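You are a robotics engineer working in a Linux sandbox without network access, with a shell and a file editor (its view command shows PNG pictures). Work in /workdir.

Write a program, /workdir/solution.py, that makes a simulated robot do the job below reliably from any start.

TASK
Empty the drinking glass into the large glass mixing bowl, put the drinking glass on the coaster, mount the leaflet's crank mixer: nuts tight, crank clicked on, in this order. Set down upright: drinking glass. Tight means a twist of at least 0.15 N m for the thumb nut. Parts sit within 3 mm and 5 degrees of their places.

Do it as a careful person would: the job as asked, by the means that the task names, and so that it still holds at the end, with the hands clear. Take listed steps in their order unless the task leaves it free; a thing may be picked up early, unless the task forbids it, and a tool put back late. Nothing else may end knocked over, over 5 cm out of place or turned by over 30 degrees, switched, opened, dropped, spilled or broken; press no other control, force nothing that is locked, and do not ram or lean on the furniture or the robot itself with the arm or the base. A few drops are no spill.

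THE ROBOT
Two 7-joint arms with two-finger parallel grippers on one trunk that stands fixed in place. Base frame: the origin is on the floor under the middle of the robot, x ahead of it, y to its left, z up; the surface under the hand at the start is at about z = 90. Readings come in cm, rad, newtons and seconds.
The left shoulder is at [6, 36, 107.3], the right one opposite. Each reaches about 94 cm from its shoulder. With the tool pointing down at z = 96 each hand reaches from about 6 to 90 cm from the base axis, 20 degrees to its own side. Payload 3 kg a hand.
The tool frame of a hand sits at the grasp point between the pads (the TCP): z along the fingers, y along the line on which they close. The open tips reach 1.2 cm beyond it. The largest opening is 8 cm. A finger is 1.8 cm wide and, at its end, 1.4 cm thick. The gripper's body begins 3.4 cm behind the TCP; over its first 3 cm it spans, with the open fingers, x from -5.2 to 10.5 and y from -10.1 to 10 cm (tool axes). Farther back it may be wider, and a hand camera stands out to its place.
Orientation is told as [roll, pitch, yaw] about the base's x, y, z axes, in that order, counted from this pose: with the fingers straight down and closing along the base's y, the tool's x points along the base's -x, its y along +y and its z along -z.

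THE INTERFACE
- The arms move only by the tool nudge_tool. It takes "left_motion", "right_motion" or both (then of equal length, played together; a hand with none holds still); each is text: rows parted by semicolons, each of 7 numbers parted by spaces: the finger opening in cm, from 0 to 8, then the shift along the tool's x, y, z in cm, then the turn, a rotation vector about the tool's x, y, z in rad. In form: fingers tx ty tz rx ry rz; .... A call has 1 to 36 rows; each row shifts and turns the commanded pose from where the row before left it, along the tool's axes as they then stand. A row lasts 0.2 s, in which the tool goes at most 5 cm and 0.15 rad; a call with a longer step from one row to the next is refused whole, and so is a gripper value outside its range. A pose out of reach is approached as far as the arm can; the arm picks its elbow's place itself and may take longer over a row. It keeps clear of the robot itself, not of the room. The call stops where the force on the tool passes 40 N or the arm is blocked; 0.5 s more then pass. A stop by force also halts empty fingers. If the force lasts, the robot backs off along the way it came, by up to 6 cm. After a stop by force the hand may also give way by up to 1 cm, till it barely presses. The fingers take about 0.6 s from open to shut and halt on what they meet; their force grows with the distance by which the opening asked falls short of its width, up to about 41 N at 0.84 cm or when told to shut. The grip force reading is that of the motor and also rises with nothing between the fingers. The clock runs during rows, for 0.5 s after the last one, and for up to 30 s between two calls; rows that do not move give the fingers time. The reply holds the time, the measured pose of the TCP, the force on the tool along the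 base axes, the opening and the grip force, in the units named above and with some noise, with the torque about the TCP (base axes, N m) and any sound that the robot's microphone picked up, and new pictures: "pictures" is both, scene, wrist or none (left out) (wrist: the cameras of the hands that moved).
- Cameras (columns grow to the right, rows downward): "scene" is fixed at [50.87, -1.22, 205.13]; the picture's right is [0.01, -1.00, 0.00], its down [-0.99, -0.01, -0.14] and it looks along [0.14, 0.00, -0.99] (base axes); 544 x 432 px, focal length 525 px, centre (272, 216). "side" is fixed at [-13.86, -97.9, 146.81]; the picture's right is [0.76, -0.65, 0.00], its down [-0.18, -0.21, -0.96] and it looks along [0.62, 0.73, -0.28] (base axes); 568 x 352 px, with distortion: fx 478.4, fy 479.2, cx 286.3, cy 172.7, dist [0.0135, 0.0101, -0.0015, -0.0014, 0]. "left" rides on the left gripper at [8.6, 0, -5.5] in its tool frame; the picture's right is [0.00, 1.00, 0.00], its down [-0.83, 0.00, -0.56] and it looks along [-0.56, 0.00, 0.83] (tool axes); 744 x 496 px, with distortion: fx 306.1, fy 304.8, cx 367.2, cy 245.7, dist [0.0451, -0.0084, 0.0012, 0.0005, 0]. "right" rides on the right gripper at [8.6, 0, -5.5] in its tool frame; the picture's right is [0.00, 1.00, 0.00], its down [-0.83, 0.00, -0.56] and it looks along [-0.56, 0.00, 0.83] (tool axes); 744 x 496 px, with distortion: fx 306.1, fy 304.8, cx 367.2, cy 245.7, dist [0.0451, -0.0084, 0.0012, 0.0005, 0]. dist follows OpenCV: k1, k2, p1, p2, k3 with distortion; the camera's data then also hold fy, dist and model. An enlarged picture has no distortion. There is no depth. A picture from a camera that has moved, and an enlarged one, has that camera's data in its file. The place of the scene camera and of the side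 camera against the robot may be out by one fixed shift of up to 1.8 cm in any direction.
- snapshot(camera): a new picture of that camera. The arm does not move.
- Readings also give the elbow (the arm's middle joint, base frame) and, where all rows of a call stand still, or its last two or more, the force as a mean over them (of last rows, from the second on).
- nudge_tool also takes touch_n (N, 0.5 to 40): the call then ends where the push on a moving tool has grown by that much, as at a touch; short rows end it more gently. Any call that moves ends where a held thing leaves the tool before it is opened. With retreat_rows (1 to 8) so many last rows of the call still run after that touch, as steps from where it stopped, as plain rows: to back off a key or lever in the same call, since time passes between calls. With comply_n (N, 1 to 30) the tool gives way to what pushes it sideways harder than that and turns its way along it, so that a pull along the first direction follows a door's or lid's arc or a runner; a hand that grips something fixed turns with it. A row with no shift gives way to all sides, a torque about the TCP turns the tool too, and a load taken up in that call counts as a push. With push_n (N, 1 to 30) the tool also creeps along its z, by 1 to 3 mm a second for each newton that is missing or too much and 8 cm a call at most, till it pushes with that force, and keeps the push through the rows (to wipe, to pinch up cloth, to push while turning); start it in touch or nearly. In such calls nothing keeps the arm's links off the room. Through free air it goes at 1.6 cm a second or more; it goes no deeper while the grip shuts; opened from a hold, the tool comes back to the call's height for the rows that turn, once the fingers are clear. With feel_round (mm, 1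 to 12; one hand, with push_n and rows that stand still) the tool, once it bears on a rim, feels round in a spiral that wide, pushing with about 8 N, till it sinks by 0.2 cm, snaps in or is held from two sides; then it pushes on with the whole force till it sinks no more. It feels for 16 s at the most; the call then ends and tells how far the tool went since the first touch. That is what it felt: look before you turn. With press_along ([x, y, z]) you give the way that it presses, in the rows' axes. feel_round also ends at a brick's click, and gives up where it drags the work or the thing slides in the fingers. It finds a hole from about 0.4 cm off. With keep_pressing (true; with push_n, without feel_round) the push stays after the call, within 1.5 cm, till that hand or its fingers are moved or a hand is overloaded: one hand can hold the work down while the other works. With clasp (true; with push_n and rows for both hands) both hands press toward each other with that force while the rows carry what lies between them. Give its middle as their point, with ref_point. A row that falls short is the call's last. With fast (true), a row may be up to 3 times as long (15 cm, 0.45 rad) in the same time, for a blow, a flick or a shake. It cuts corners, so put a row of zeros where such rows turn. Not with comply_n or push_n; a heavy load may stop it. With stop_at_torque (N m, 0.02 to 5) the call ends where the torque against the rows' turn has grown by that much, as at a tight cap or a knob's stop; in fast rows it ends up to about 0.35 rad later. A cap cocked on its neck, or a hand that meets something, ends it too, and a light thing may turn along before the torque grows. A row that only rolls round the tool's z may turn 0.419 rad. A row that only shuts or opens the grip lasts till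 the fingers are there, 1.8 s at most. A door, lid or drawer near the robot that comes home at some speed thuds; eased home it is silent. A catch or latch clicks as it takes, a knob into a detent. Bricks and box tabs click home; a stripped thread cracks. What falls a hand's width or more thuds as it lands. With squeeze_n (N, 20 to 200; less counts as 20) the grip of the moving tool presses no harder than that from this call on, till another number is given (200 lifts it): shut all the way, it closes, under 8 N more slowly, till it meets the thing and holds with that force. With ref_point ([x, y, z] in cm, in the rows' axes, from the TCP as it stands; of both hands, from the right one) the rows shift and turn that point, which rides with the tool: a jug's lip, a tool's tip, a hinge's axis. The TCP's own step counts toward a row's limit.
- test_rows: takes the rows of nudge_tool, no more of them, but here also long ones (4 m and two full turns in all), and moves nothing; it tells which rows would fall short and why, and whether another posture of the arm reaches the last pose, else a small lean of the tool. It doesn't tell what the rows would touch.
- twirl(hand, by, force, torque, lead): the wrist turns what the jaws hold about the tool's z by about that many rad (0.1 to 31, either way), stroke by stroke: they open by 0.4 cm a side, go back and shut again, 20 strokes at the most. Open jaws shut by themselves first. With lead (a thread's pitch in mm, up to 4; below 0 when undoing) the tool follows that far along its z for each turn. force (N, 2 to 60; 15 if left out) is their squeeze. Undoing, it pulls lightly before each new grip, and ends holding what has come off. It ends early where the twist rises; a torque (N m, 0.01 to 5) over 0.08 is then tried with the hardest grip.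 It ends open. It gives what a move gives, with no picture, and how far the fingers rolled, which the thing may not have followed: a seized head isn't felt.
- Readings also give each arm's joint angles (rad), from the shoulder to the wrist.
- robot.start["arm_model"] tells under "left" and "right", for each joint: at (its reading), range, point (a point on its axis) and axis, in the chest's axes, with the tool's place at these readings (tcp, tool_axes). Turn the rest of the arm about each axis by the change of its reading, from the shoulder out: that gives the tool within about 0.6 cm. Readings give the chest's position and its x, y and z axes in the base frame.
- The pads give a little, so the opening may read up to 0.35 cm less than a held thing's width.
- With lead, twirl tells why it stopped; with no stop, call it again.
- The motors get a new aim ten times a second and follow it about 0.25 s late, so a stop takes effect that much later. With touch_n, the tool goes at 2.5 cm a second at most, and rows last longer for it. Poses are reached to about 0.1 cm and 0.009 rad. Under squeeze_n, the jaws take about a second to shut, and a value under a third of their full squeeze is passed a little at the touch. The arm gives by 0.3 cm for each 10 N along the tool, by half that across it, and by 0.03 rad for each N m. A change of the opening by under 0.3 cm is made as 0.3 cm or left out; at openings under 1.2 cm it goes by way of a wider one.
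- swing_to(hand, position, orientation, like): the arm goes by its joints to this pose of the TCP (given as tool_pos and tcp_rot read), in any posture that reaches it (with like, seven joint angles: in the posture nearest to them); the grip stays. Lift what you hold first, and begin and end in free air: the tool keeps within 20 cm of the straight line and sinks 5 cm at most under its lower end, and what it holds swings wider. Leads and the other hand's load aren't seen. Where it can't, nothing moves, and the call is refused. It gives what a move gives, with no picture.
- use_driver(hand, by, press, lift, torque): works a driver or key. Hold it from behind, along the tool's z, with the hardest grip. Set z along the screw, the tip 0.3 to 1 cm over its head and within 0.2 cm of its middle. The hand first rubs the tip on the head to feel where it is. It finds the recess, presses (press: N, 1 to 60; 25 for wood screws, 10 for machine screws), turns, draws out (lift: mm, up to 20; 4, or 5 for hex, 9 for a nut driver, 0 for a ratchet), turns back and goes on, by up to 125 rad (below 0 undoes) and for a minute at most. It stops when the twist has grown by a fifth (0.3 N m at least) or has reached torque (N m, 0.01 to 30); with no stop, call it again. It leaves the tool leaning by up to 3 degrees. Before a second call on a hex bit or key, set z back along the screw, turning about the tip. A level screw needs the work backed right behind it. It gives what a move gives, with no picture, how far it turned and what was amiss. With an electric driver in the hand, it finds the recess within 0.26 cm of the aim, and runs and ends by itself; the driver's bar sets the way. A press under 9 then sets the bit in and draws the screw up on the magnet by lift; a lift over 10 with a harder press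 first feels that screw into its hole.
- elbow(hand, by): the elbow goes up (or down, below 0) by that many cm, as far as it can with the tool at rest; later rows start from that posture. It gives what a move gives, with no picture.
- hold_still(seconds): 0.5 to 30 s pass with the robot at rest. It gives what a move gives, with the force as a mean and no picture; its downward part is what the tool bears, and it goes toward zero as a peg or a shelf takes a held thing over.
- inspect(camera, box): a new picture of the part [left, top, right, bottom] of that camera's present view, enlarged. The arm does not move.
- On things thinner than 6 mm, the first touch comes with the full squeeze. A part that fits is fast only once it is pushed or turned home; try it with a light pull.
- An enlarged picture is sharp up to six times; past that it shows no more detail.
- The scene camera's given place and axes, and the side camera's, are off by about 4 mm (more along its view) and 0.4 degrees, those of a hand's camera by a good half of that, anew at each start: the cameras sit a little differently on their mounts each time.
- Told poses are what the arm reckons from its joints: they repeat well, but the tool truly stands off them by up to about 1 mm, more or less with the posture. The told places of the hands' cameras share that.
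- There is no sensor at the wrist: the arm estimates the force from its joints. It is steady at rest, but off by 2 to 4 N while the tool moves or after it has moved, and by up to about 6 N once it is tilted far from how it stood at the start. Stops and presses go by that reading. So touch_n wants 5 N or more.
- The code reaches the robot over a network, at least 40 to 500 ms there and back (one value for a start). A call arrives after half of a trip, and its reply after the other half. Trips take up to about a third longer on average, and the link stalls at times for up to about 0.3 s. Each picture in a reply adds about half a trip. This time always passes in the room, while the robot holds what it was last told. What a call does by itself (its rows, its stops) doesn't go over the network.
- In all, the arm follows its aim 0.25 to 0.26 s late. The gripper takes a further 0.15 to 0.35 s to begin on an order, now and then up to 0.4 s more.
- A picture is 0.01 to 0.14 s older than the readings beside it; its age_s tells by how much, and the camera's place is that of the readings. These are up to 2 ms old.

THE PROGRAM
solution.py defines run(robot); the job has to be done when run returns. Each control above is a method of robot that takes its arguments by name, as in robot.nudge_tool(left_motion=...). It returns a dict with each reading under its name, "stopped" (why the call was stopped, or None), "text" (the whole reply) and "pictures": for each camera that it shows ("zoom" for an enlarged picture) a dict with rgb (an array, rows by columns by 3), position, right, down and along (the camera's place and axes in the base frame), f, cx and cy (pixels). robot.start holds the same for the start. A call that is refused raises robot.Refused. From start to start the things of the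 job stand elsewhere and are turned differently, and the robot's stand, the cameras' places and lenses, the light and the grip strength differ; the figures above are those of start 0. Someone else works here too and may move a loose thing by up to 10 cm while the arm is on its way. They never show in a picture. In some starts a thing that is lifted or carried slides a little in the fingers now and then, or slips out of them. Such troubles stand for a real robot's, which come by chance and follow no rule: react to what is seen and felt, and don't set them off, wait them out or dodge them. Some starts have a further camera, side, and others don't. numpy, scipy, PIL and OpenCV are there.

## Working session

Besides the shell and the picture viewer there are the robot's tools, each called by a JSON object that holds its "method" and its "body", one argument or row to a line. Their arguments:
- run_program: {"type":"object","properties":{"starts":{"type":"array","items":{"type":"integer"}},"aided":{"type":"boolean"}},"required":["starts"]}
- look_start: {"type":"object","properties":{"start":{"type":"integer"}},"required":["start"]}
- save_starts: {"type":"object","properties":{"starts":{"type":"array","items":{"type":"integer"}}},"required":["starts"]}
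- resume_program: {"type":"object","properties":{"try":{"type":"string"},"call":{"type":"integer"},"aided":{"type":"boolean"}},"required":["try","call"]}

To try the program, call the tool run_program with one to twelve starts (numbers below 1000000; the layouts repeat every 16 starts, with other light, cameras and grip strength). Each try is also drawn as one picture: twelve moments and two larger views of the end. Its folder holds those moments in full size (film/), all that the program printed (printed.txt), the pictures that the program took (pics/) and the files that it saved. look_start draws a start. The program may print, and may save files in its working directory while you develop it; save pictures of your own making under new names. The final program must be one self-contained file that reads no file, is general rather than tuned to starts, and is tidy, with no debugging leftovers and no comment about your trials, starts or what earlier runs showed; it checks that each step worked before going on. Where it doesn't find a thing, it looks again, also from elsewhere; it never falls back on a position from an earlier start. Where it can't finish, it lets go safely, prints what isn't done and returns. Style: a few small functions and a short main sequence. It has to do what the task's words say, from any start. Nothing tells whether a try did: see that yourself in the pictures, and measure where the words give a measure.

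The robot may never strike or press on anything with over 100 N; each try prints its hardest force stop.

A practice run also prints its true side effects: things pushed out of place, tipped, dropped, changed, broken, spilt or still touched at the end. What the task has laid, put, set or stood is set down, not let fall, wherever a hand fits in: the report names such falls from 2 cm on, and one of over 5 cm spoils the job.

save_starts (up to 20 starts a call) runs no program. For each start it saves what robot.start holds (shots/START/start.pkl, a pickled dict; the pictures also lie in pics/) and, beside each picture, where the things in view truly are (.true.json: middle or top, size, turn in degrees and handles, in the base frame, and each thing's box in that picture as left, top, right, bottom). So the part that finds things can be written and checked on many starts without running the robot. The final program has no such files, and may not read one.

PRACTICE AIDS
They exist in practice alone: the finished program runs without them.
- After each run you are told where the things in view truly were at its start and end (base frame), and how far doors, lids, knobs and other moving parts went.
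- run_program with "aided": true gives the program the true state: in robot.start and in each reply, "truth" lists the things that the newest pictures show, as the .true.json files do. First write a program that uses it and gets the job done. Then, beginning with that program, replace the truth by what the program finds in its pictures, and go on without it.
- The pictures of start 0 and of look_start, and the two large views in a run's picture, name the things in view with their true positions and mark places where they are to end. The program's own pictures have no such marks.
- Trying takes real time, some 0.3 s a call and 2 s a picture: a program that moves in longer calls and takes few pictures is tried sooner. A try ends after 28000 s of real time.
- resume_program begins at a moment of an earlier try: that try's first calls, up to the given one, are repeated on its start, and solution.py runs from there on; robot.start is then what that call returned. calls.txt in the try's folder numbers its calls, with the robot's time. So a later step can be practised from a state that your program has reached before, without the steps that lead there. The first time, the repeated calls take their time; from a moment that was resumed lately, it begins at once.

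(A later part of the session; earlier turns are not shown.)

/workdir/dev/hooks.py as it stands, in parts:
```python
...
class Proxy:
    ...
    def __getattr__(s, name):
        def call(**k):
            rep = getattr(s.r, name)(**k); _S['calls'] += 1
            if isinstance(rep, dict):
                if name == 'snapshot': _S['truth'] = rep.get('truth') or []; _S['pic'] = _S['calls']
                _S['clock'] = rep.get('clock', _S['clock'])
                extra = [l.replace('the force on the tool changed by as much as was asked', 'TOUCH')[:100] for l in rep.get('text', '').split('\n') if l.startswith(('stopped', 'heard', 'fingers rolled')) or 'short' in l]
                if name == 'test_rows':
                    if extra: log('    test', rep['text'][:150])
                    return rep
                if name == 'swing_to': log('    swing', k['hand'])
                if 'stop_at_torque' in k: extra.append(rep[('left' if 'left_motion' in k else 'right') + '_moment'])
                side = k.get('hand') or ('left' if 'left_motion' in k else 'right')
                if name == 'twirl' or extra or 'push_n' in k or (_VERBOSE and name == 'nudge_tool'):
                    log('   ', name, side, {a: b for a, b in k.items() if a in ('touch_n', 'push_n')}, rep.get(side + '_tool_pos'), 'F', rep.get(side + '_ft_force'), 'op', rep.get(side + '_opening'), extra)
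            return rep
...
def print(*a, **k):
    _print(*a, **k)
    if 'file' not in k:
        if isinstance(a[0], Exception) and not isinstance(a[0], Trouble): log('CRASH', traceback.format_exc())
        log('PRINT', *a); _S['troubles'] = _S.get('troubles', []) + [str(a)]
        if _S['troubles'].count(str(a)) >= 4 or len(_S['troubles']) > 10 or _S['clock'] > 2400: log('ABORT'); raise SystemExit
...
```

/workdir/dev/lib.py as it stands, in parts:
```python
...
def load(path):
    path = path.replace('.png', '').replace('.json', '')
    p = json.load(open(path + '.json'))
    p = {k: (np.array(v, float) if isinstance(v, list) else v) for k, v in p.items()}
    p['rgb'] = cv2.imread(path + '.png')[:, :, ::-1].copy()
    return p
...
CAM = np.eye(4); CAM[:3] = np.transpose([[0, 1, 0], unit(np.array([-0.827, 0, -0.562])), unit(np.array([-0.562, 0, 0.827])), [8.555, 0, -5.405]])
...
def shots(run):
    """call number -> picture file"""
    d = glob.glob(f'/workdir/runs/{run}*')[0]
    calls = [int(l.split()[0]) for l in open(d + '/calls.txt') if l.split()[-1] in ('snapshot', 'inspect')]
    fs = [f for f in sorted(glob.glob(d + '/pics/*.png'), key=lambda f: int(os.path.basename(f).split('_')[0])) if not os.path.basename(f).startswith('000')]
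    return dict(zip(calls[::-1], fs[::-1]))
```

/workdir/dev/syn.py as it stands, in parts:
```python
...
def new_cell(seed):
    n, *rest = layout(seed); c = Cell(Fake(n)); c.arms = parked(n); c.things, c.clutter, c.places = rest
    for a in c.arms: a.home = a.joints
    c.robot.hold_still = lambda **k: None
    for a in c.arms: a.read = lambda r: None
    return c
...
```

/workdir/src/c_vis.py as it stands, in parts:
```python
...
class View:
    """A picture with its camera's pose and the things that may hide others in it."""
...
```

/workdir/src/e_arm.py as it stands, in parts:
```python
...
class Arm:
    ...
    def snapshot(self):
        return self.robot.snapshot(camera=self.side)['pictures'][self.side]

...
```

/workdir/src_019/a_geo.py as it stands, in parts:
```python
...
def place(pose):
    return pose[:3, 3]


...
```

```bash
cd /workdir; wc -l /tmp/syn1.txt; grep -c FAIL /tmp/syn1.txt; grep FAIL /tmp/syn1.txt | cut -c1-260 | head -40; cat dev/mont.py; cat dev/lib.py; head -c 1500 runs/028_start41/calls.txt
```

```text
97 /tmp/syn1.txt
20
12 gl [no hand can get at the bridge] [no hand can get at the bridge] [no hand can get at the bridge] FAIL set the bridge on the bowl 6s
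16 gl br be* be [no hand can get at the beater] be* be ge ge nu nu cr* cr cr cr cr cr cr cr cr [the crank does not stay in its place] cr cr cr cr cr cr cr cr cr [the crank does not stay in its place] cr cr cr cr cr cr cr cr cr [the crank does not stay in its p
19 gl br be* be [no hand can get at the beater] be* be [the bowl is not back in its place] ge nu nu cr* cr* cr* cr* cr* cr* cr* cr* cr* [the crank does not stay in its place] cr* cr* cr* cr* cr* cr* cr* cr* cr* [the crank does not stay in its place] cr* cr* cr
32 gl br be [no hand can get at the beater] [no hand can get at the beater] [no hand can get at the beater] FAIL hang the second beater 4s
35 gl br be* be be* be ge nu nu cr* cr* cr* cr* cr* cr* cr* cr* cr* [the crank does not stay in its place] cr* cr* cr* cr* cr* cr* cr* cr* cr* [the crank does not stay in its place] cr* cr* cr* cr* cr* cr* cr* cr* cr* [the crank does not stay in its place] FAI
48 gl br be* be be* be ge ge nu nu cr* cr* cr cr cr cr cr cr cr [the crank does not stay in its place] cr cr cr cr cr cr cr cr cr [the crank does not stay in its place] cr cr cr cr cr cr cr cr cr [the crank does not stay in its place] FAIL click the crank on 1
51 gl br be* be [no hand can get at the beater] be* be ge nu nu cr* cr* cr* cr* cr* cr* cr* cr* cr* [the crank does not stay in its place] cr* cr* cr* cr* cr* cr* cr* cr* cr* [the crank does not stay in its place] cr* cr* cr* cr* cr* cr* cr* cr* cr* [the crank
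52 gl br be be ge nu [the right arm fell short: out of reach] [the right arm fell short: out of reach] [the right arm fell short: out of reach] FAIL tighten it 3s
57 gl br be be* be ge nu nu nu nu nu nu nu nu nu nu [the nut does not stay in its place] nu nu nu nu nu nu nu nu nu [the nut does not stay in its place] nu nu nu nu nu nu nu nu nu [the nut does not stay in its place] FAIL put the second nut on 26s
65 gl br be* be be* be ge nu [no hand can get at the gearbox] [no hand can get at the gearbox] [no hand can get at the gearbox] FAIL tighten it 5s
68 gl br be be* be ge nu [the right arm fell short: out of reach] [the right arm fell short: out of reach] [the right arm fell short: out of reach] FAIL tighten it 4s
71 gl br be be* be ge nu nu [no hand can get at the gearbox] [no hand can get at the gearbox] [no hand can get at the gearbox] FAIL tighten it 3s
76 gl br be be* be ge nu nu [there is no way to carry the nut on] [no hand can get at the nut] [no hand can get at the nut] [no hand can get at the nut] FAIL put the second nut on 11s
78 gl br be [no hand can get at the beater] be* be ge nu nu [there is no way to carry the nut on] [no hand can get at the nut] [no hand can get at the nut] [no hand can get at the nut] FAIL put the second nut on 8s
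80 gl br be [no hand can get at the beater] be* be ge nu nu cr* cr* cr cr cr cr cr cr cr [the crank does not stay in its place] cr cr cr cr cr cr cr cr cr [the crank does not stay in its place] cr cr cr cr cr cr cr cr cr [the crank does not stay in its place] 
83 gl br be* be be> [the beater had to be pushed free] be* be ge nu nu cr* cr* cr* cr* cr* cr* cr* cr* cr* [the crank does not stay in its place] cr* cr* cr* cr* cr* cr* cr* cr* cr* [the crank does not stay in its place] cr* cr* cr* cr* cr* cr* cr* cr* cr* [th
84 gl gl br be be ge nu nu [the right arm fell short: out of reach] [the right arm fell short: out of reach] [the right arm fell short: out of reach] FAIL tighten it 5s
96 gl br be* be be* be ge ge nu nu cr* cr* cr cr cr cr cr cr cr [the crank does not stay in its place] cr cr cr cr cr cr cr cr cr [the crank does not stay in its place] cr cr cr cr cr cr cr cr cr [the crank does not stay in its place] FAIL click the crank on 1
99 gl br be* be [no hand can get at the beater] be* be ge nu nu cr* cr* cr* cr* cr* cr* cr* cr* cr* [the crank does not stay in its place] cr* cr* cr* cr* cr* cr* cr* cr* cr* [the crank does not stay in its place] cr* cr* cr* cr* cr* cr* cr* cr* cr* [the crank
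100 gl br be* be [no hand can get at the beater] [no hand can get at the beater] [no hand can get at the beater] FAIL hang the second beater 28s
import sys
sys.path.insert(0, '/workdir/dev')
from lib import *
# mont.py cols scale run/n[mhfr][:c] ... : overlays (or raw pictures) of these calls
cols, k = int(sys.argv[1]), float(sys.argv[2]); ims = []
for a in sys.argv[3:]:
    if '/' in a: run, a = a.split('/'); d = glob.glob(f'/workdir/runs/{run}')[0]
    a, *crop = a.split(':')
    if a[-1] == 'r': fs = [shots(run)[int(a[:-1])]]
    else: fs = sorted(glob.glob(f'{d}/ov_{int(a.rstrip("mhf")):03d}_{a[-1] if a[-1] in "mhf" else ""}*.jpg'))
    im = cv2.imread(fs[0])
    if crop: im = cv2.resize(im[200:448, 186:558], None, fx=2, fy=2, interpolation=cv2.INTER_CUBIC)
    cv2.putText(im, run[-2:] + '/' + a, (8, 480), 0, .8, (0, 255, 255), 2)
    ims.append(cv2.resize(im, (int(744 * k), int(496 * k)), interpolation=cv2.INTER_AREA))
while len(ims) % cols: ims.append(ims[0] * 0)
cv2.imwrite('/workdir/pics/m.png', np.vstack([np.hstack(ims[i:i + cols]) for i in range(0, len(ims), cols)]))
import glob, json, os, sys, time, pickle
SRC = ''.join(open(f).read() for f in sorted(glob.glob('/workdir/src/[a-z]_*.py')))
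exec(compile(SRC, 'solution', 'exec'))
np.set_printoptions(precision=3, suppress=True, linewidth=200)
def load(path):
    path = path.replace('.png', '').replace('.json', '')
    p = json.load(open(path + '.json'))
    p = {k: (np.array(v, float) if isinstance(v, list) else v) for k, v in p.items()}
    p['rgb'] = cv2.imread(path + '.png')[:, :, ::-1].copy()
    return p
def save(name, *ims, cols=None):
    cols = cols or len(ims)
    ims = [np.dstack([i] * 3) if i.ndim == 2 else i for i in ims]
    rows = [ims[i:i + cols] for i in range(0, len(ims), cols)]
    out = []
    for r in rows:
        h = max(i.shape[0] for i in r)
        out.append(np.hstack([np.pad(i, ((0, h - i.shape[0]), (0, 0), (0, 0))) for i in r]))
    w = max(i.shape[1] for i in out)
    cv2.imwrite('/workdir/pics/' + name + '.png', np.vstack([np.pad(i, ((0, 0), (0, w - i.shape[1]), (0, 0))) for i in out])[:, :, ::-1].astype(np.uint8))
def rundir(s): return glob.glob(f'/workdir/runs/00[56]_start{s}')[0]
def truth(s): return json.load(open(rundir(s) + '/truth.json'))
def rgb_of(view): return (np.exp(view.image) - 16).clip(0, 255).astype(np.uint8)
def overlay(view, items, k=1, im=None, spread=0.06, crop=None, hidden=False):
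    if im is None: im = cv2.resize(rgb_of(view), None, fx=k, fy=k, interpolation=cv2.INTER_CUBIC)
    allp = []
    for shape, pose in items:
        m = match_edges(shape, pose, view, spread)
        if hidden:
            for u in (view.project(apply(pose, shape.cloud)) + .5) * k - .5: cv2.circle(im, tuple((u * 16).astype(int)), 10, (0, 200, 255), -1, cv2.LINE_AA, 4)
        if not len(m): continue
        uv = (view.project(m[:, :3]) + .5) * k - .5; allp.append(uv)
        for u, r in zip(uv, m):
            ok = r[7] * np.exp(-.5 * (r[6] / max(spread, .08)) ** 2) > .4
            cv2.circle(im, tuple((u * 16).astype(int)), 14, (0, 255, 0) if ok else (255, 0, 255), -1, cv2.LINE_AA, 4)
    if crop and allp:
        u = np.vstack(allp); a = np.maximum(u.min(0) - crop, 0).astype(int); b = (u.max(0) + crop).astype(int)
        im = im[a[1]:b[1], a[0]:b[0]]
    return im
def fitto(im, w, h):
    k = min(w / im.shape[1], h / im.shape[0]); im = cv2.resize(im, None, fx=k, fy=k, interpolation=cv2.INTER_AREA)[:h, :w]
    return np.pad(im, ((0, h - im.shape[0]), (0, w - im.shape[1]), (0, 0)))
def mount_of(pic, tool):
    return inv(tool) @ View(pic).camera
def describe(T):
    return f"{place(T).round(2)} yaw {np.degrees(heading(T[:3,0])):.1f} z {T[:3,2].round(3)}"
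CAM = np.eye(4); CAM[:3] = np.transpose([[0, 1, 0], unit(np.array([-0.827, 0, -0.562])), unit(np.array([-0.562, 0, 0.827])), [8.555, 0, -5.405]])
def tool_of(pic): return View(pic).camera @ inv(CAM)
def calib(pics, B=np.eye(4)):
    V = [View(p, B @ inv(tool_of(p))) for p in pics]
    A, sc = max([fit(OPEN_PADS, shift(*V[0].camera[:3, 2] * d), V, [.5] * 3 + [.003] * 3, (.5, .25, .12, .06, .03), shift(*V[0].eye)) for d in (0, -.5, .5, -1, 1)], key=lambda f: f[1])
    return inv(A) @ B, sc
def view_of(pic, C, g=8):
    T = tool_of(pic); return View(pic, T @ C @ inv(T), [(fingers(g), T)])
_cache = {}
def dataset(s):
    """survey views and zoom views of a layout"""
    if s in _cache: return _cache[s]
    fs = sorted(glob.glob(rundir(s) + '/pics/*.png'))[5:]
    sv, zv = [], []
    B = {k[1]: about(place(M), turn(x[3:6])) for k, (M, x) in pickle.load(open('/workdir/dev/cal1.pkl', 'rb')).items() if k[0] == s and os.environ.get('ROT')}
    C = {side: calib([load(f) for f in fs if side in os.path.basename(f)], B.get(side, np.eye(4)))[0] for side in ('left', 'right')}
    for f in fs:
        b = os.path.basename(f)
        if 'left' in b: side = 'left'
        if 'right' in b: side = 'right'
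        (zv if 'zoom' in b else sv).append(view_of(load(f), C[side]))
    _cache.clear(); _cache[s] = sv, zv
    return sv, zv
def shots(run):
    """call number -> picture file"""
    d = glob.glob(f'/workdir/runs/{run}*')[0]
    calls = [int(l.split()[0]) for l in open(d + '/calls.txt') if l.split()[-1] in ('snapshot', 'inspect')]
    fs = [f for f in sorted(glob.glob(d + '/pics/*.png'), key=lambda f: int(os.path.basename(f).split('_')[0])) if not os.path.basename(f).startswith('000')]
    return dict(zip(calls[::-1], fs[::-1]))
1 0.1 s test_rows
2 2.1 s nudge_tool
3 2.1 s test_rows
4 4.0 s nudge_tool
5 4.0 s snapshot
6 4.1 s test_rows
7 5.8 s nudge_tool
8 5.9 s snapshot
9 6.0 s test_rows
10 8.0 s nudge_tool
11 8.0 s snapshot
12 8.1 s test_rows
13 9.8 s nudge_tool
14 9.9 s snapshot
15 10.8 s test_rows
16 13.8 s nudge_tool
17 13.8 s test_rows
18 16.6 s nudge_tool
19 16.6 s snapshot
20 16.7 s test_rows
21 18.6 s nudge_tool
22 18.7 s snapshot
23 18.8 s test_rows
24 20.7 s nudge_tool
25 20.8 s snapshot
26 20.9 s test_rows
27 23.4 s nudge_tool
28 23.4 s snapshot
29 53.5 s test_rows
30 56.7 s nudge_tool
31 56.8 s test_rows
32 57.0 s test_rows
33 58.5 s nudge_tool
34 62.6 s nudge_tool
35 62.7 s snapshot
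36 64.8 s nudge_tool
37 69.3 s nudge_tool
38 71.7 s nudge_tool
39 71.7 s snapshot
40 74.2 s nudge_tool
41 75.8 s nudge_tool
42 75.9 s snapshot
43 78.0 s nudge_tool
44 78.0 s snapshot
45 81.3 s test_rows
46 81.5 s test_rows
47 85.1 s nudge_tool
48 85.8 s nudge_tool
49 86.1 s snapshot
50 89.5 s nudge_tool
51 90.7 s nudge_tool
52 91.8 s nudge_tool
53 94.8 s nudge_tool
54 94.8 s snapshot
55 99.9 s nudge_tool
56 101.4 s nudge_tool
57 103.4 s nudge_tool
58 103.4 s snapshot
59 104.1 s test_rows
60 108.2 s nudge_tool
61 108.4 s test_rows
62 108.7 s test_rows
63 109.4 s nudge_tool
64 113.5 s nudge_tool
65 113.6 s snapshot
66 114.8 s nudge_tool
67 119.4 s nudge_tool
68 121.9 s nudge_tool
69 122.0 s snapshot
70 124.2 s nudge_tool
71 125.8 s nudge_tool
72 125.9 s snapshot
73 128.4 s nudge_tool
74 128.4 s snapshot
75 128
```

View /workdir/runs/028_start41/film.png

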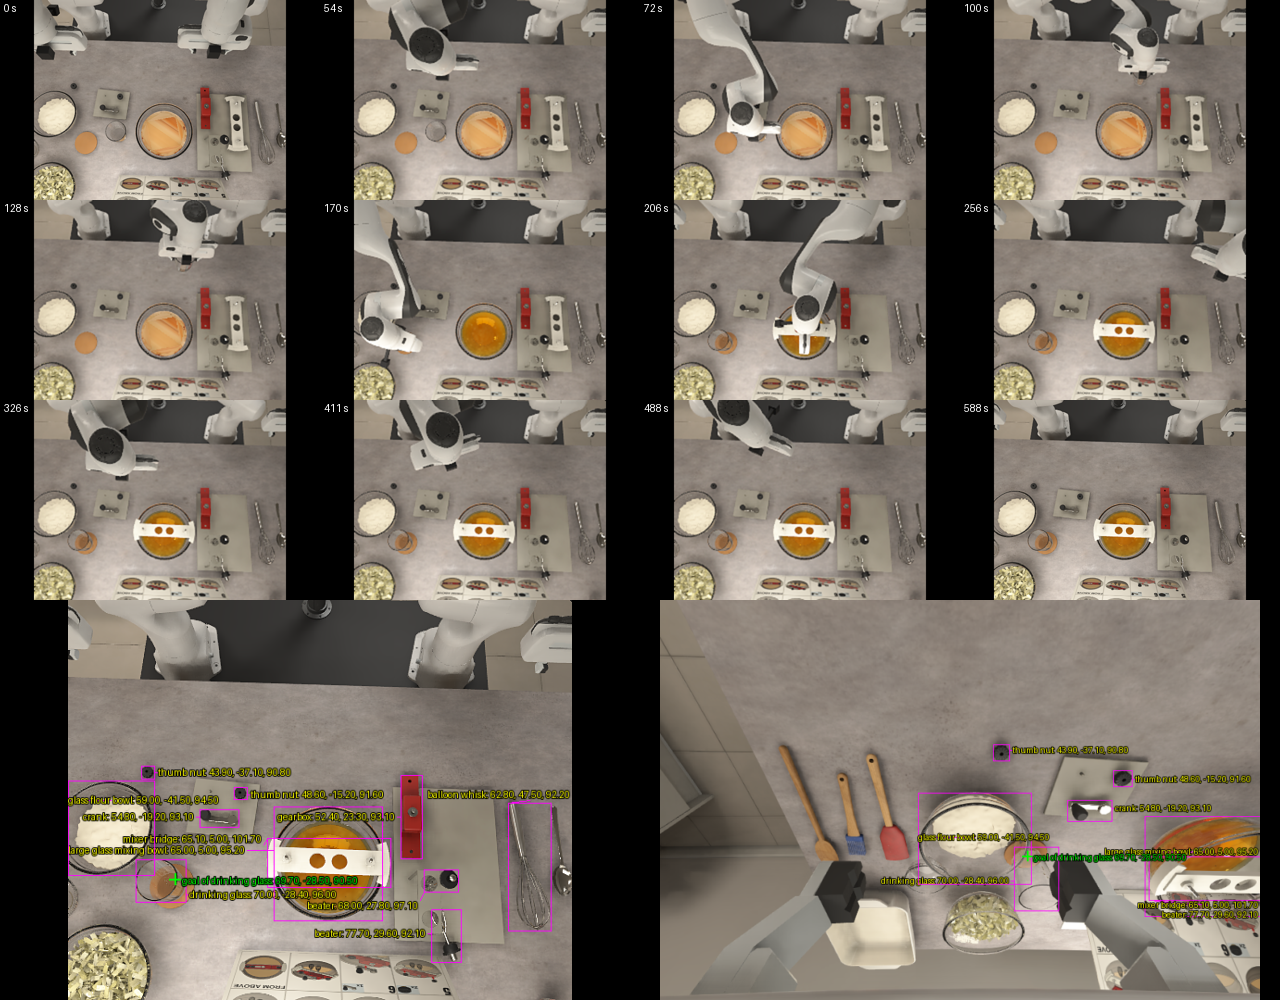

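View /workdir/runs/028_start51/film.png

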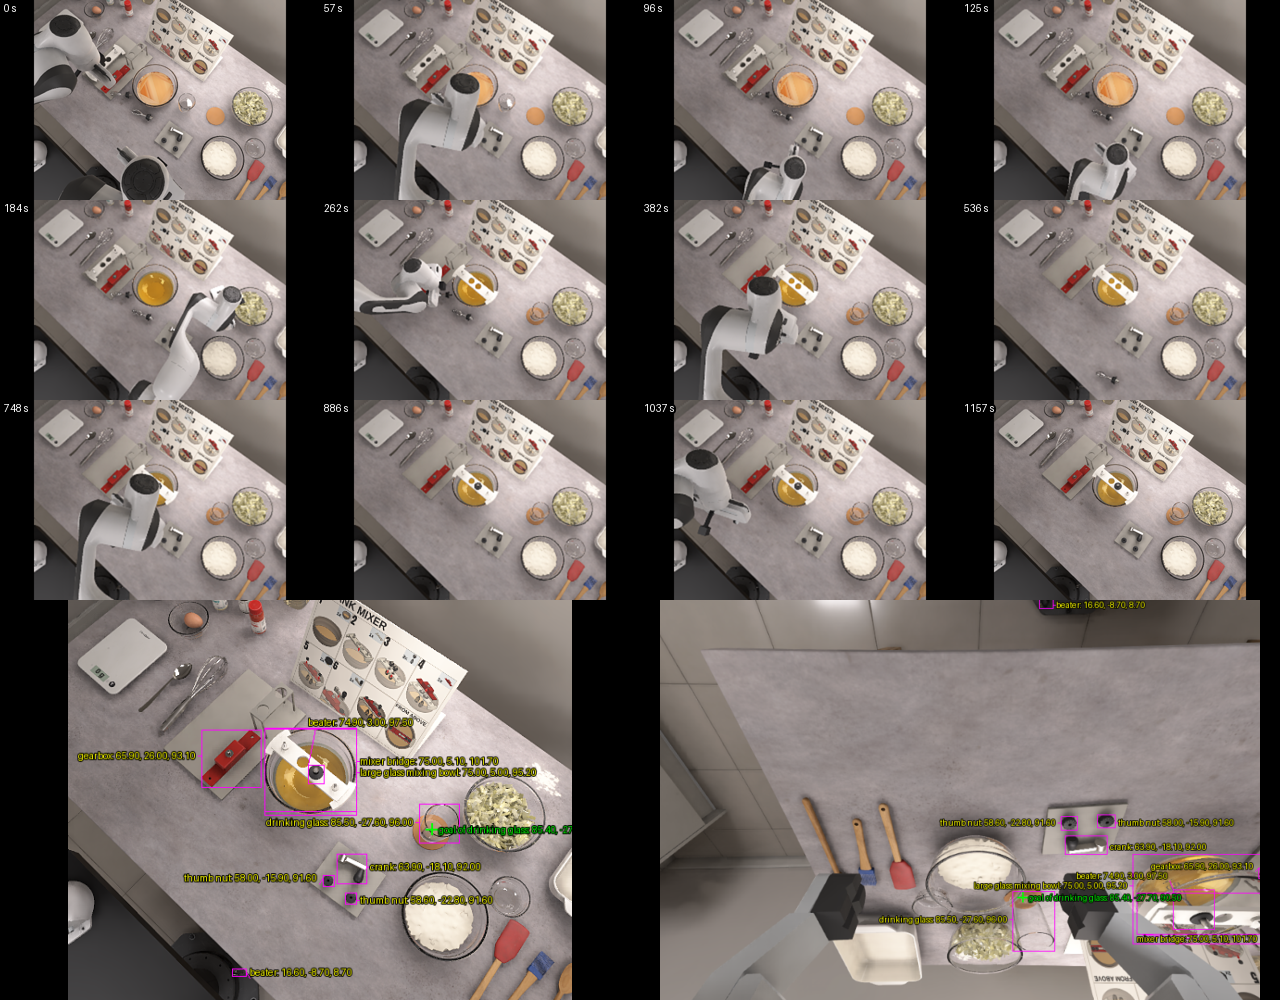

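```bash
cd /workdir; cat > dev/seq.py <<'EOF'
"""seq.py run : the calls in short, with the tool's place at each snapshot."""
import sys
sys.path.insert(0, '/workdir/dev')
from lib import *
run = sys.argv[1]; a, b = (int(v) for v in (sys.argv[2:] + ['0', '9999'][len(sys.argv) - 2:]))
d = glob.glob(f'/workdir/runs/{run}*')[0]; S = shots(run); out = []
for l in open(d + '/calls.txt'):
    n, t, _, name = l.split()[:4]; n = int(n)
    if not a <= n <= b: continue
    if name == 'snapshot':
        j = json.load(open(S[n].replace('.png', '.json'))); T = View({**j, 'rgb': np.zeros((2, 2, 3))}).camera @ inv(CAM)
        out.append(f"\n{n} {t}s {'L' if 'left' in S[n] else 'R'} {place(T).round(0)} z{T[:3,2].round(1)} ")
    else: out.append({'nudge_tool': '.', 'test_rows': '', 'hold_still': ' HOLD ', 'swing_to': 's'}.get(name, name))
print(''.join(out))
EOF
python dev/seq.py 028_start51 120 420 | cut -c1-70 | paste - - | head -70
```

```text
	120 225.6s L [ 75.   5. 104.] z[-0.  0. -1.] .
122 227.8s L [ 75.   5. 105.] z[-0. -0. -1.] ....	127 237.8s L [ 75.   5. 102.] z[ 0. -0. -1.] ..
130 241.7s L [ 75.   5. 106.] z[-0. -0. -1.] ...	137 262.0s L [61. 17. 97.] z[ 0.1 -0.2 -1. ] ..
140 267.4s L [62. 17. 93.] z[ 0.1 -0.2 -1. ] ..	143 270.8s L [62. 16. 93.] z[ 0.1 -0.2 -1. ] .
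145 273.6s L [ 62.  16. 109.] z[ 0.1 -0.2 -1. ] . HOLD ..	152 285.1s L [ 44.  34. 128.] z[-0.3 -0.1 -1. ] .
155 288.0s L [ 60.  30. 124.] z[-0.1 -0.1 -1. ] .	158 290.9s L [ 60.   8. 122.] z[-0.  0. -1.] .
161 293.6s L [ 42.   8. 128.] z[-0.3 -0.1 -1. ] ..	166 300.1s R [ 44. -34. 128.] z[-0.3  0.1 -1. ] .
169 302.7s R [ 60. -30. 124.] z[-0.1  0.1 -1. ] .	172 305.8s R [ 60.  -8. 122.] z[ 0.  0. -1.] .
175 308.5s R [ 42.  -8. 128.] z[-0.3  0.1 -1. ] ...	181 333.5s L [ 97.  53. 107.] z[ 0.8  0.2 -0.6]  HOLD ..
186 343.5s L [ 49.  34. 128.] z[-0.3  0.1 -1. ] .	189 346.4s L [ 65.  30. 124.] z[-0.1  0.1 -1. ] .
192 349.4s L [ 65.   8. 122.] z[-0. -0. -1.] .	195 352.1s L [ 47.   8. 128.] z[-0.3  0.1 -1. ] ..
200 358.4s R [ 49. -34. 128.] z[-0.3 -0.1 -1. ] .	203 361.2s R [ 65. -30. 124.] z[-0.1 -0.1 -1. ] .
206 364.2s R [ 65.  -8. 122.] z[-0.  0. -1.] .	209 367.1s R [ 47.  -8. 128.] z[-0.3 -0.1 -1. ] ...
216 397.5s R [61. -2. 99.] z[ 0.1 -0.  -1. ] ..	219 403.6s R [62. -2. 95.] z[ 0.1  0.  -1. ] ..
222 408.0s R [62. -2. 94.] z[ 0.1  0.  -1. ] . HOLD ..	229 422.9s L [ 52.  34. 128.] z[-0.3  0.  -1. ] .
232 425.8s L [ 68.  30. 124.] z[-0.2 -0.  -1. ] .	235 428.7s L [ 68.   8. 122.] z[ 0.  0. -1.] .
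238 431.4s L [ 50.   8. 128.] z[-0.3 -0.  -1. ] ..s..	246 443.1s R [ 52. -34. 128.] z[-0.3 -0.  -1. ] .
249 445.9s R [ 68. -30. 124.] z[-0.2  0.  -1. ] .	252 449.0s R [ 68.  -8. 122.] z[ 0. -0. -1.] .
255 451.6s R [ 50.  -8. 128.] z[-0.3  0.  -1. ] ...	262 480.2s R [60. -1. 99.] z[ 0.3  0.  -1. ] ..
265 486.4s R [61. -1. 95.] z[ 0.3  0.  -1. ] ..	268 491.1s R [61. -1. 94.] z[ 0.3 -0.  -1. ] .
270 494.5s R [ 61.  -1. 110.] z[ 0.3 -0.  -1. ] ..	275 499.7s R [ 44. -23.  96.] z[ 0.2  0.1 -1. ] ....
280 507.6s R [ 44. -23.  94.] z[ 0.3  0.1 -1. ] ..	283 510.7s R [ 43. -23.  99.] z[ 0.3  0.1 -1. ]  HOLD ..
289 524.3s L [ 44.  34. 128.] z[-0.3 -0.1 -1. ] .	292 527.1s L [ 60.  30. 124.] z[-0.1 -0.1 -1. ] .
295 530.2s L [ 60.   8. 122.] z[-0.  0. -1.] .	298 532.9s L [ 42.   8. 128.] z[-0.3 -0.1 -1. ] ...
304 540.7s R [ 44. -34. 128.] z[-0.3  0.1 -1. ] .	307 543.5s R [ 60. -30. 124.] z[-0.1  0.1 -1. ] .
310 546.5s R [ 60.  -8. 122.] z[-0. -0. -1.] .	313 549.2s R [ 42.  -8. 128.] z[-0.3  0.1 -1. ] ...
319 571.9s R [ 43. -30.  96.] z[-0.3  0.7 -0.7] ..	322 578.1s R [ 42. -28.  93.] z[-0.3  0.7 -0.7] ..
325 582.6s R [ 42. -27.  92.] z[-0.2  0.7 -0.7] . HOLD ..	332 594.8s L [ 49.  34. 128.] z[-0.3  0.1 -1. ] .
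335 597.4s L [ 65.  30. 124.] z[-0.1  0.1 -1. ] .	338 600.3s L [ 65.   8. 122.] z[-0.  0. -1.] .
341 603.1s L [ 47.   8. 128.] z[-0.3  0.1 -1. ] ...	347 611.7s R [ 49. -34. 128.] z[-0.3 -0.1 -1. ] .
350 614.5s R [ 65. -30. 124.] z[-0.1 -0.1 -1. ] .	353 617.5s R [ 65.  -8. 122.] z[-0.  0. -1.] .
356 620.1s R [ 47.  -8. 128.] z[-0.3 -0.1 -1. ] ...	362 643.7s R [ 39. -21.  97.] z[-0.1  0.2 -1. ] ..
365 649.2s R [ 39. -20.  93.] z[-0.1  0.2 -1. ] ..	368 653.0s R [ 38. -20.  92.] z[-0.1  0.2 -1. ] .
370 655.8s R [ 38. -20. 109.] z[-0.1  0.2 -1. ] ...	375 668.5s R [ 75.   3. 114.] z[ 1.   0.  -0.3] .....
381 677.8s R [ 75.   3. 106.] z[ 1.  -0.  -0.3] ....	386 686.6s R [ 75.   3. 103.] z[ 1.   0.  -0.3] ..
389 690.1s R [ 70.   3. 105.] z[ 1.   0.  -0.3]  HOLD ..s.	397 706.0s L [ 52.  34. 128.] z[-0.3  0.  -1. ] .
400 708.6s L [ 68.  30. 124.] z[-0.2 -0.  -1. ] .	403 711.7s L [ 68.   8. 122.] z[ 0. -0. -1.] .
406 715.1s L [ 50.   8. 128.] z[-0.3 -0.  -1. ] ...	412 723.5s R [ 52. -34. 128.] z[-0.3  0.  -1. ] .
415 726.4s R [ 68. -30. 124.] z[-0.1  0.  -1. ] .	418 729.5s R [ 68.  -8. 122.] z[-0. -0. -1.] .
```

```bash
cd /workdir; python dev/mont.py 3 0.62 028_start51/143r 145r 181r 219r 222r 268r 280r 283r 319r 322r 325r 368r
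```

```text
(no output)
```

View /workdir/pics/m.png

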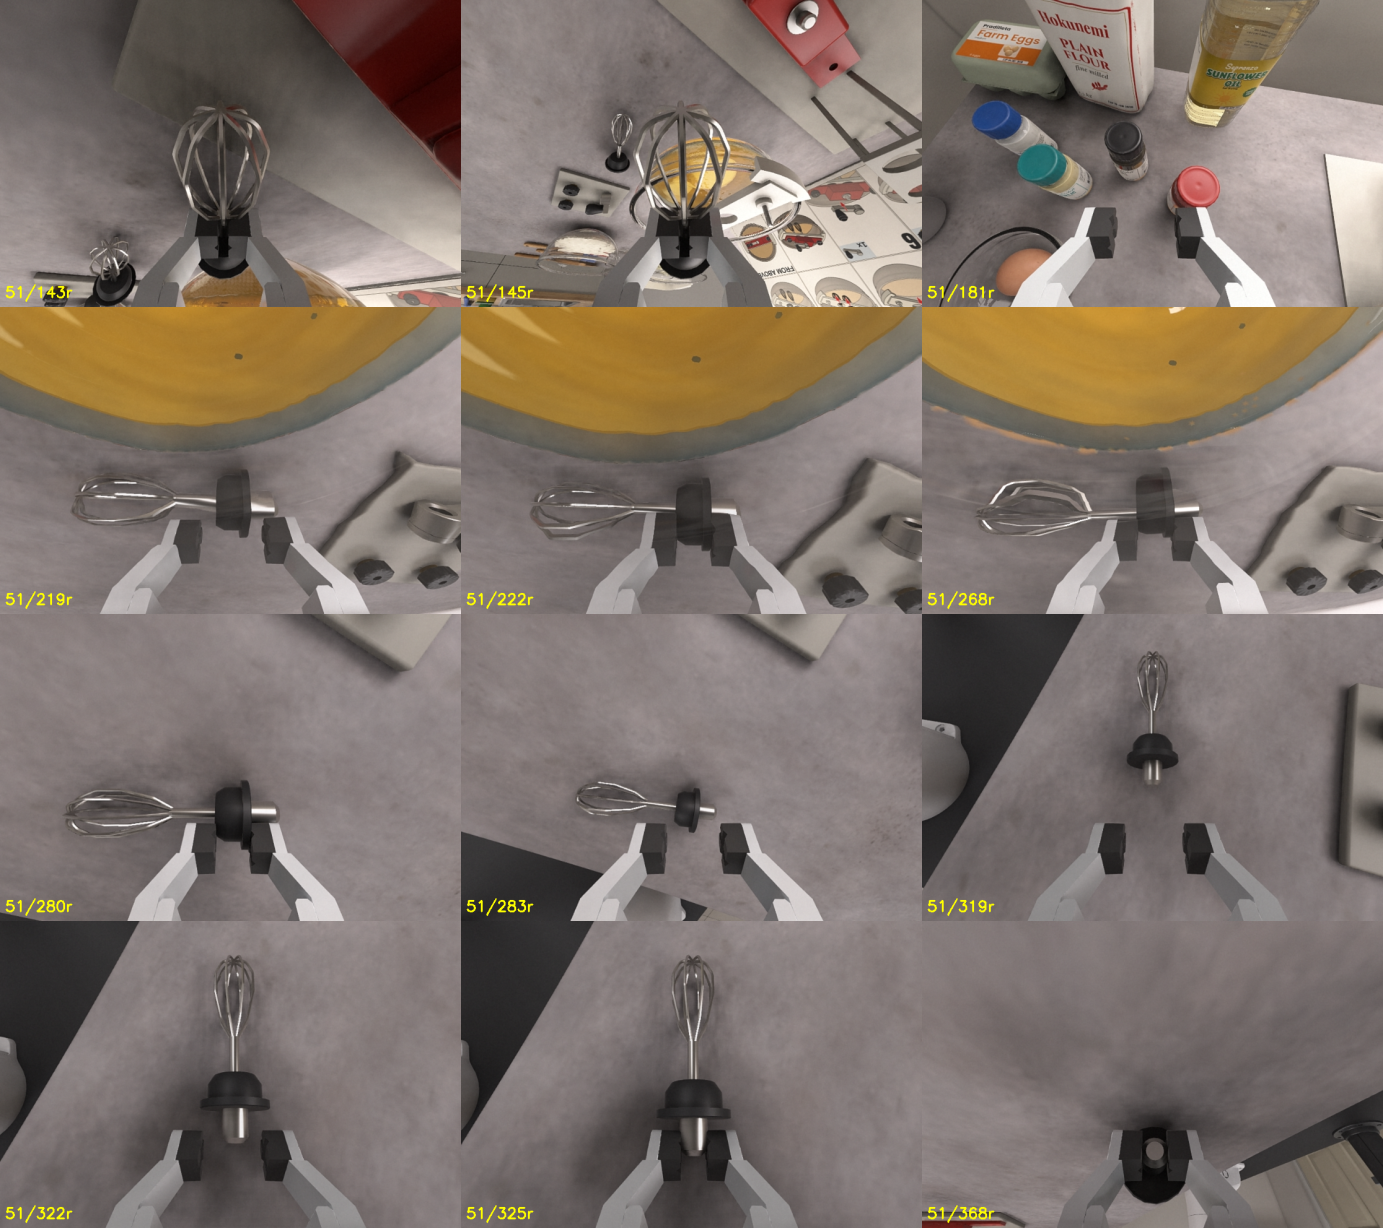

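```bash
cd /workdir; grep -l "left the tool" runs/*/printed.txt runs/*/log.txt 2>/dev/null | cut -d/ -f2 | sort -u | tr '\n' ' '; echo; for r in 45 48 50; do echo == $r; python dev/seq.py 028_start$r | grep -B1 HOLD | grep -v "^--" | cut -c1-70 | head -24| paste - -; done
```

```text
016_start2 021_start18 021_start25 021_start26 022_start16 022_start19 022_start26 024_start24 024_start27 027_start38 028_start41 028_start45 028_start48 028_start50 028_start51 
== 45
44 81.2s R [ 71. -19. 111.] z[-0. -0. -1.] .	47 88.0s R [ 48.  -6. 111.] z[-0.  0. -1.] .. HOLD 
138 264.2s L [73. 22. 93.] z[ 0.1 -0.7 -0.7] ..	141 267.7s L [73. 21. 93.] z[ 0.1 -0.7 -0.7] . HOLD ..
535 879.8s R [ 50.   0. 108.] z[ 0. -0. -1.] ........	546 898.2s L [ 54.   0. 117.] z[-0.6  0.  -0.8]  HOLD .
== 48
74 131.3s R [ 43. -20. 111.] z[ 0. -0. -1.] .	77 138.5s R [ 71.  -9. 111.] z[-0.  0. -1.] .. HOLD 
390 747.0s R [ 59. -25.  93.] z[-0.2  0.  -1. ] ..	393 750.1s R [ 59. -25.  92.] z[-0.2  0.  -1. ] . HOLD ...
457 859.0s R [ 72.   5. 108.] z[ 0.5  0.5 -0.7] .	459 863.8s R [ 74.   3. 108.] z[ 0.5  0.5 -0.7]  HOLD 
608 1128.2s R [ 42. -19.  92.] z[ 0.1 -0.2 -1. ] ..	611 1133.9s R [ 42. -19.  97.] z[ 0.1 -0.2 -1. ]  HOLD ..
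647 1182.0s L [ 43. -21.  97.] z[-0.1  0.2 -1. ] ..	650 1188.9s L [ 43. -20.  92.] z[-0.1  0.2 -1. ]  HOLD ....
677 1222.3s R [ 60.  -8. 122.] z[-0.  0. -1.] .	680 1224.8s R [ 42.  -8. 128.] z[-0.3  0.1 -1. ] . HOLD .
706 1255.7s R [ 65.  -8. 122.] z[ 0.  0. -1.] .	709 1258.3s R [ 47.  -8. 128.] z[-0.3 -0.1 -1. ] ..s HOLD .
737 1292.3s R [ 68.  -8. 122.] z[-0.  0. -1.] .	740 1294.8s R [ 50.  -8. 128.] z[-0.3  0.  -1. ] . HOLD .
768 1328.3s R [ 60.  -8. 122.] z[ 0. -0. -1.] .	771 1330.8s R [ 42.  -8. 128.] z[-0.3  0.1 -1. ] . HOLD .
797 1360.0s R [ 65.  -8. 122.] z[ 0.  0. -1.] .	800 1362.4s R [ 47.  -8. 128.] z[-0.3 -0.1 -1. ] . HOLD .
826 1393.9s R [ 68.  -8. 122.] z[ 0. -0. -1.] .	829 1396.4s R [ 50.  -8. 128.] z[-0.3 -0.  -1. ] . HOLD 
== 50
44 80.6s R [ 71. -23. 113.] z[ 0. -0. -1.] .	47 88.9s R [ 66. -10. 111.] z[-0.  0. -1.] .. HOLD 
135 262.6s L [85. 23. 99.] z[ 0.  -0.4 -0.9] ..	138 268.6s L [85. 22. 95.] z[-0.  -0.4 -0.9] .. HOLD ....
167 303.2s R [ 60.  -8. 122.] z[ 0.  0. -1.] .	170 305.8s R [ 42.  -8. 128.] z[-0.3  0.1 -1. ]  HOLD ..
224 400.6s L [ 47. -16.  93.] z[ 0.1 -0.3 -0.9] ..	227 403.8s L [ 46. -14.  97.] z[ 0.1 -0.3 -0.9]  HOLD ..
269 476.9s R [ 48. -21.  92.] z[-0.4  0.1 -0.9] .	271 479.6s R [ 48. -21. 108.] z[-0.4  0.1 -0.9] . HOLD ..
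603 1069.0s R [ 59. -33.  92.] z[ 0.1 -0.2 -1. ] .	605 1072.6s R [ 59. -33. 111.] z[ 0.1 -0.2 -1. ] .. HOLD ...
685 1217.6s R [ 70.  -5. 107.] z[-0. -0. -1.] .....	692 1229.6s R [ 72.  -9. 117.] z[-0.2  0.5 -0.8]  HOLD .
```

View /workdir/runs/028_start48/film.png

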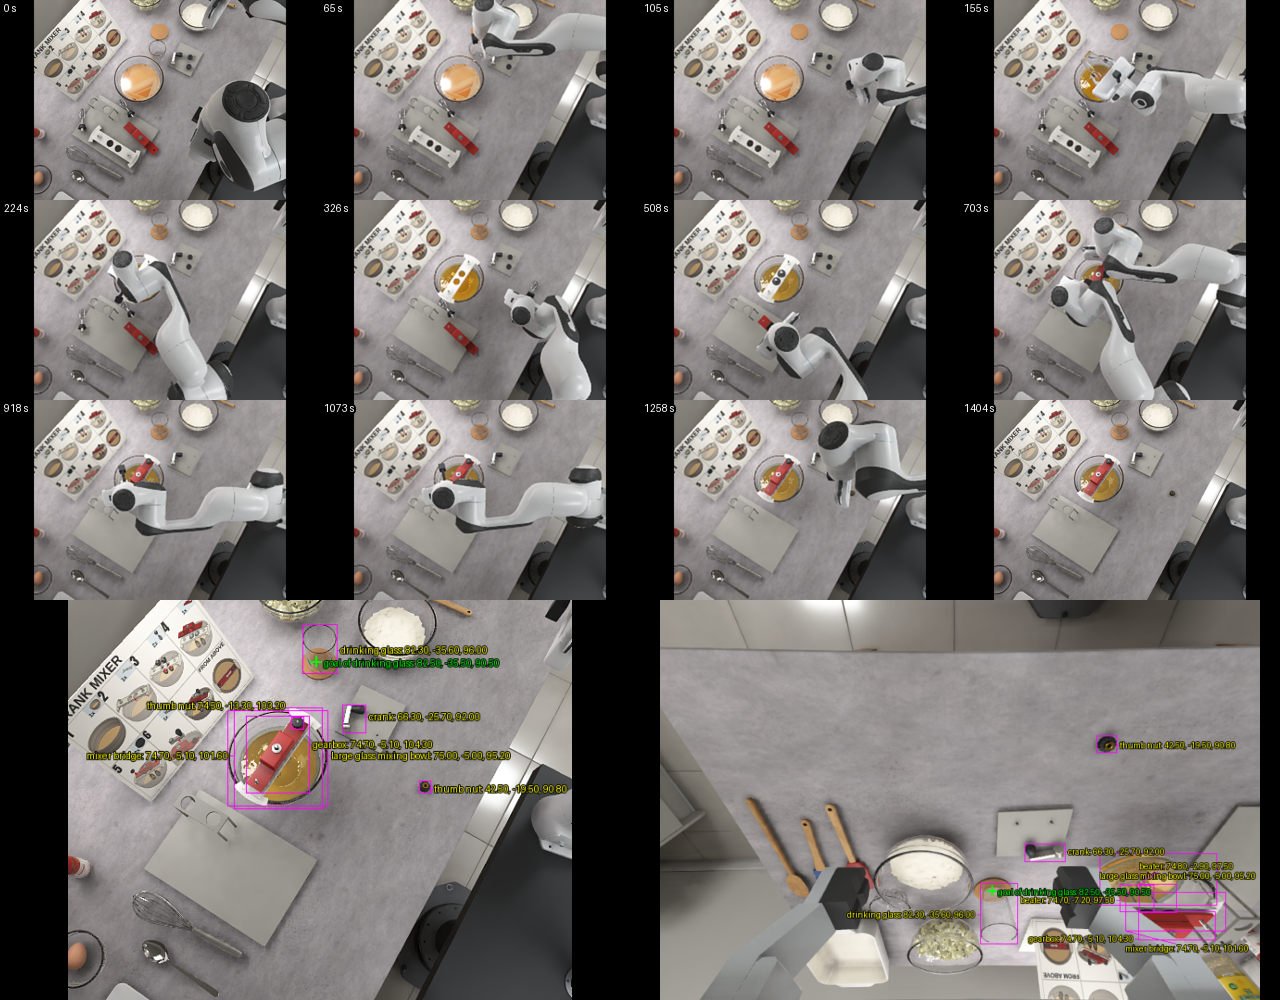

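```bash
cd /workdir; python dev/seq.py 028_start48 385 655 | cut -c1-66 | paste - - - | head -60
```

```text
..	387 741.7s R [ 60. -26.  97.] z[-0.2  0.  -1. ] ..	390 747.0s R [ 59. -25.  93.] z[-0.2  0.  -1. ] ..
393 750.1s R [ 59. -25.  92.] z[-0.2  0.  -1. ] . HOLD ...	401 761.0s L [ 44.  34. 128.] z[-0.3 -0.1 -1. ] .	404 763.6s L [ 60.  30. 124.] z[-0.1 -0.1 -1. ] .
407 766.3s L [ 60.   8. 122.] z[-0.  0. -1.] .	410 768.7s L [ 42.   8. 128.] z[-0.3 -0.1 -1. ] ...	416 776.1s R [ 44. -34. 128.] z[-0.3  0.1 -1. ] .
419 778.7s R [ 60. -30. 124.] z[-0.1  0.1 -1. ] .	422 781.6s R [ 60.  -8. 122.] z[ 0. -0. -1.] .	425 784.0s R [ 42.  -8. 128.] z[-0.3  0.1 -1. ] ...
431 801.3s R [ 52. -27.  96.] z[ 0.5 -0.  -0.9] ..	434 808.0s R [ 55. -26.  92.] z[ 0.5 -0.  -0.9] ..	437 814.4s R [ 55. -26.  92.] z[ 0.5  0.  -0.9] .
439 818.9s R [ 55. -26. 110.] z[ 0.5  0.  -0.9] ..	443 826.9s R [ 77.   0. 107.] z[ 0.4  0.4 -0.9] .	445 832.3s R [ 72.   5. 107.] z[ 0.5  0.5 -0.7] .
447 836.5s R [ 74.   3. 108.] z[ 0.5  0.5 -0.7] ....	452 848.0s R [ 74.   3. 106.] z[ 0.5  0.5 -0.7] ..	455 853.8s R [ 77.   0. 108.] z[ 0.5  0.5 -0.7] .
457 859.0s R [ 72.   5. 108.] z[ 0.5  0.5 -0.7] .	459 863.8s R [ 74.   3. 108.] z[ 0.5  0.5 -0.7]  HOLD 	461 870.2s R [ 74.   3. 108.] z[ 0.5  0.5 -0.7] ...
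467 884.6s L [ 49.  34. 128.] z[-0.3  0.1 -1. ] .	470 887.4s L [ 65.  30. 124.] z[-0.1  0.1 -1. ] .	473 890.0s L [ 65.   8. 122.] z[ 0. -0. -1.] .
476 892.5s L [ 47.   8. 128.] z[-0.3  0.1 -1. ] ..	481 898.2s R [ 49. -34. 128.] z[ 0.  0. -1.] .	484 900.7s R [ 65. -30. 124.] z[-0. -0. -1.] .
487 903.4s R [ 65.  -8. 122.] z[ 0.  0. -1.] .	490 906.2s R [ 47.  -8. 128.] z[ 0.  0. -1.] ..	494 919.6s R [ 71.   2. 107.] z[ 0.3 -0.3 -0.9] .
496 924.9s R [ 74.   4. 107.] z[ 0.3 -0.3 -0.9] ....	501 934.8s R [ 74.   4. 106.] z[ 0.3 -0.3 -0.9] ..	504 941.2s R [ 71.   2. 106.] z[ 0.3 -0.3 -0.9] .
506 945.9s R [ 74.   4. 107.] z[ 0.3 -0.3 -0.9] .	508 950.6s R [ 74.   3. 106.] z[ 0.3 -0.3 -0.9] ....	513 960.4s R [ 74.   3. 106.] z[ 0.3 -0.3 -0.9] ..
516 966.8s R [ 72.   1. 107.] z[ 0.3 -0.3 -0.9] .	518 971.5s R [ 74.   3. 107.] z[ 0.3 -0.3 -0.9] ....	523 982.0s R [ 74.   3. 106.] z[ 0.3 -0.3 -0.9] ..
526 987.3s R [ 72.   1. 106.] z[ 0.3 -0.3 -0.9] .	528 991.0s R [ 74.   3. 107.] z[ 0.3 -0.3 -0.9] ....	533 1000.7s R [ 74.   3. 106.] z[ 0.3 -0.3 -0.9] ..
536 1006.7s R [ 72.   1. 107.] z[ 0.3 -0.3 -0.9] .	538 1010.8s R [ 74.   3. 107.] z[ 0.3 -0.3 -0.9] ....	543 1021.1s R [ 74.   3. 106.] z[ 0.3 -0.3 -0.9] ..
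546 1027.3s R [ 72.   1. 107.] z[ 0.3 -0.3 -0.9] .	548 1033.0s R [ 74.   3. 107.] z[ 0.3 -0.3 -0.9] ....	553 1041.9s R [ 74.   3. 106.] z[ 0.3 -0.3 -0.9] ..
556 1047.6s R [ 72.   1. 107.] z[ 0.3 -0.3 -0.9] .	558 1051.4s R [ 74.   3. 107.] z[ 0.3 -0.3 -0.9] ....	563 1061.0s R [ 74.   3. 106.] z[ 0.3 -0.3 -0.9] ..
566 1067.5s R [ 72.   1. 107.] z[ 0.3 -0.3 -0.9] .	568 1073.3s R [ 74.   3. 107.] z[ 0.3 -0.3 -0.9] ....	573 1083.9s R [ 74.   3. 106.] z[ 0.3 -0.3 -0.9] ..
576 1090.9s R [ 72.   1. 107.] z[ 0.3 -0.3 -0.9] .	578 1095.0s R [ 74.   3. 107.] z[ 0.3 -0.3 -0.9] ....	583 1105.0s R [ 74.   4. 106.] z[ 0.3 -0.3 -0.9] ...
603 1118.3s R [ 42. -19.  94.] z[ 0.1 -0.2 -1. ] ....	608 1128.2s R [ 42. -19.  92.] z[ 0.1 -0.2 -1. ] ..	611 1133.9s R [ 42. -19.  97.] z[ 0.1 -0.2 -1. ]  HOLD ..
617 1145.6s L [ 52.  34. 128.] z[-0.3  0.  -1. ] .	620 1148.2s L [ 68.  30. 124.] z[-0.2 -0.  -1. ] .	623 1150.9s L [ 68.   8. 122.] z[-0.  0. -1.] .
626 1153.5s L [ 50.   8. 128.] z[-0.3  0.  -1. ] ...	632 1161.7s R [ 52. -34. 128.] z[-0.3  0.  -1. ] .	635 1164.4s R [ 68. -30. 124.] z[-0.2  0.  -1. ] .
638 1167.0s R [ 68.  -8. 122.] z[ 0.  0. -1.] .	641 1169.5s R [ 50.  -8. 128.] z[-0.3 -0.  -1. ] ...	647 1182.0s L [ 43. -21.  97.] z[-0.1  0.2 -1. ] ..
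650 1188.9s L [ 43. -20.  92.] z[-0.1  0.2 -1. ]  HOLD ...		
```

```bash
cd /workdir; python dev/mont.py 4 0.46 028_start48/393r:c 431r:c 434r:c 437r:c 439r:c 447r:c 452r:c 459r:c 496r:c 501r:c 583r:c 603r:c 608r:c 611r:c 647r:c 650r:c
```

```text
(no output)
```

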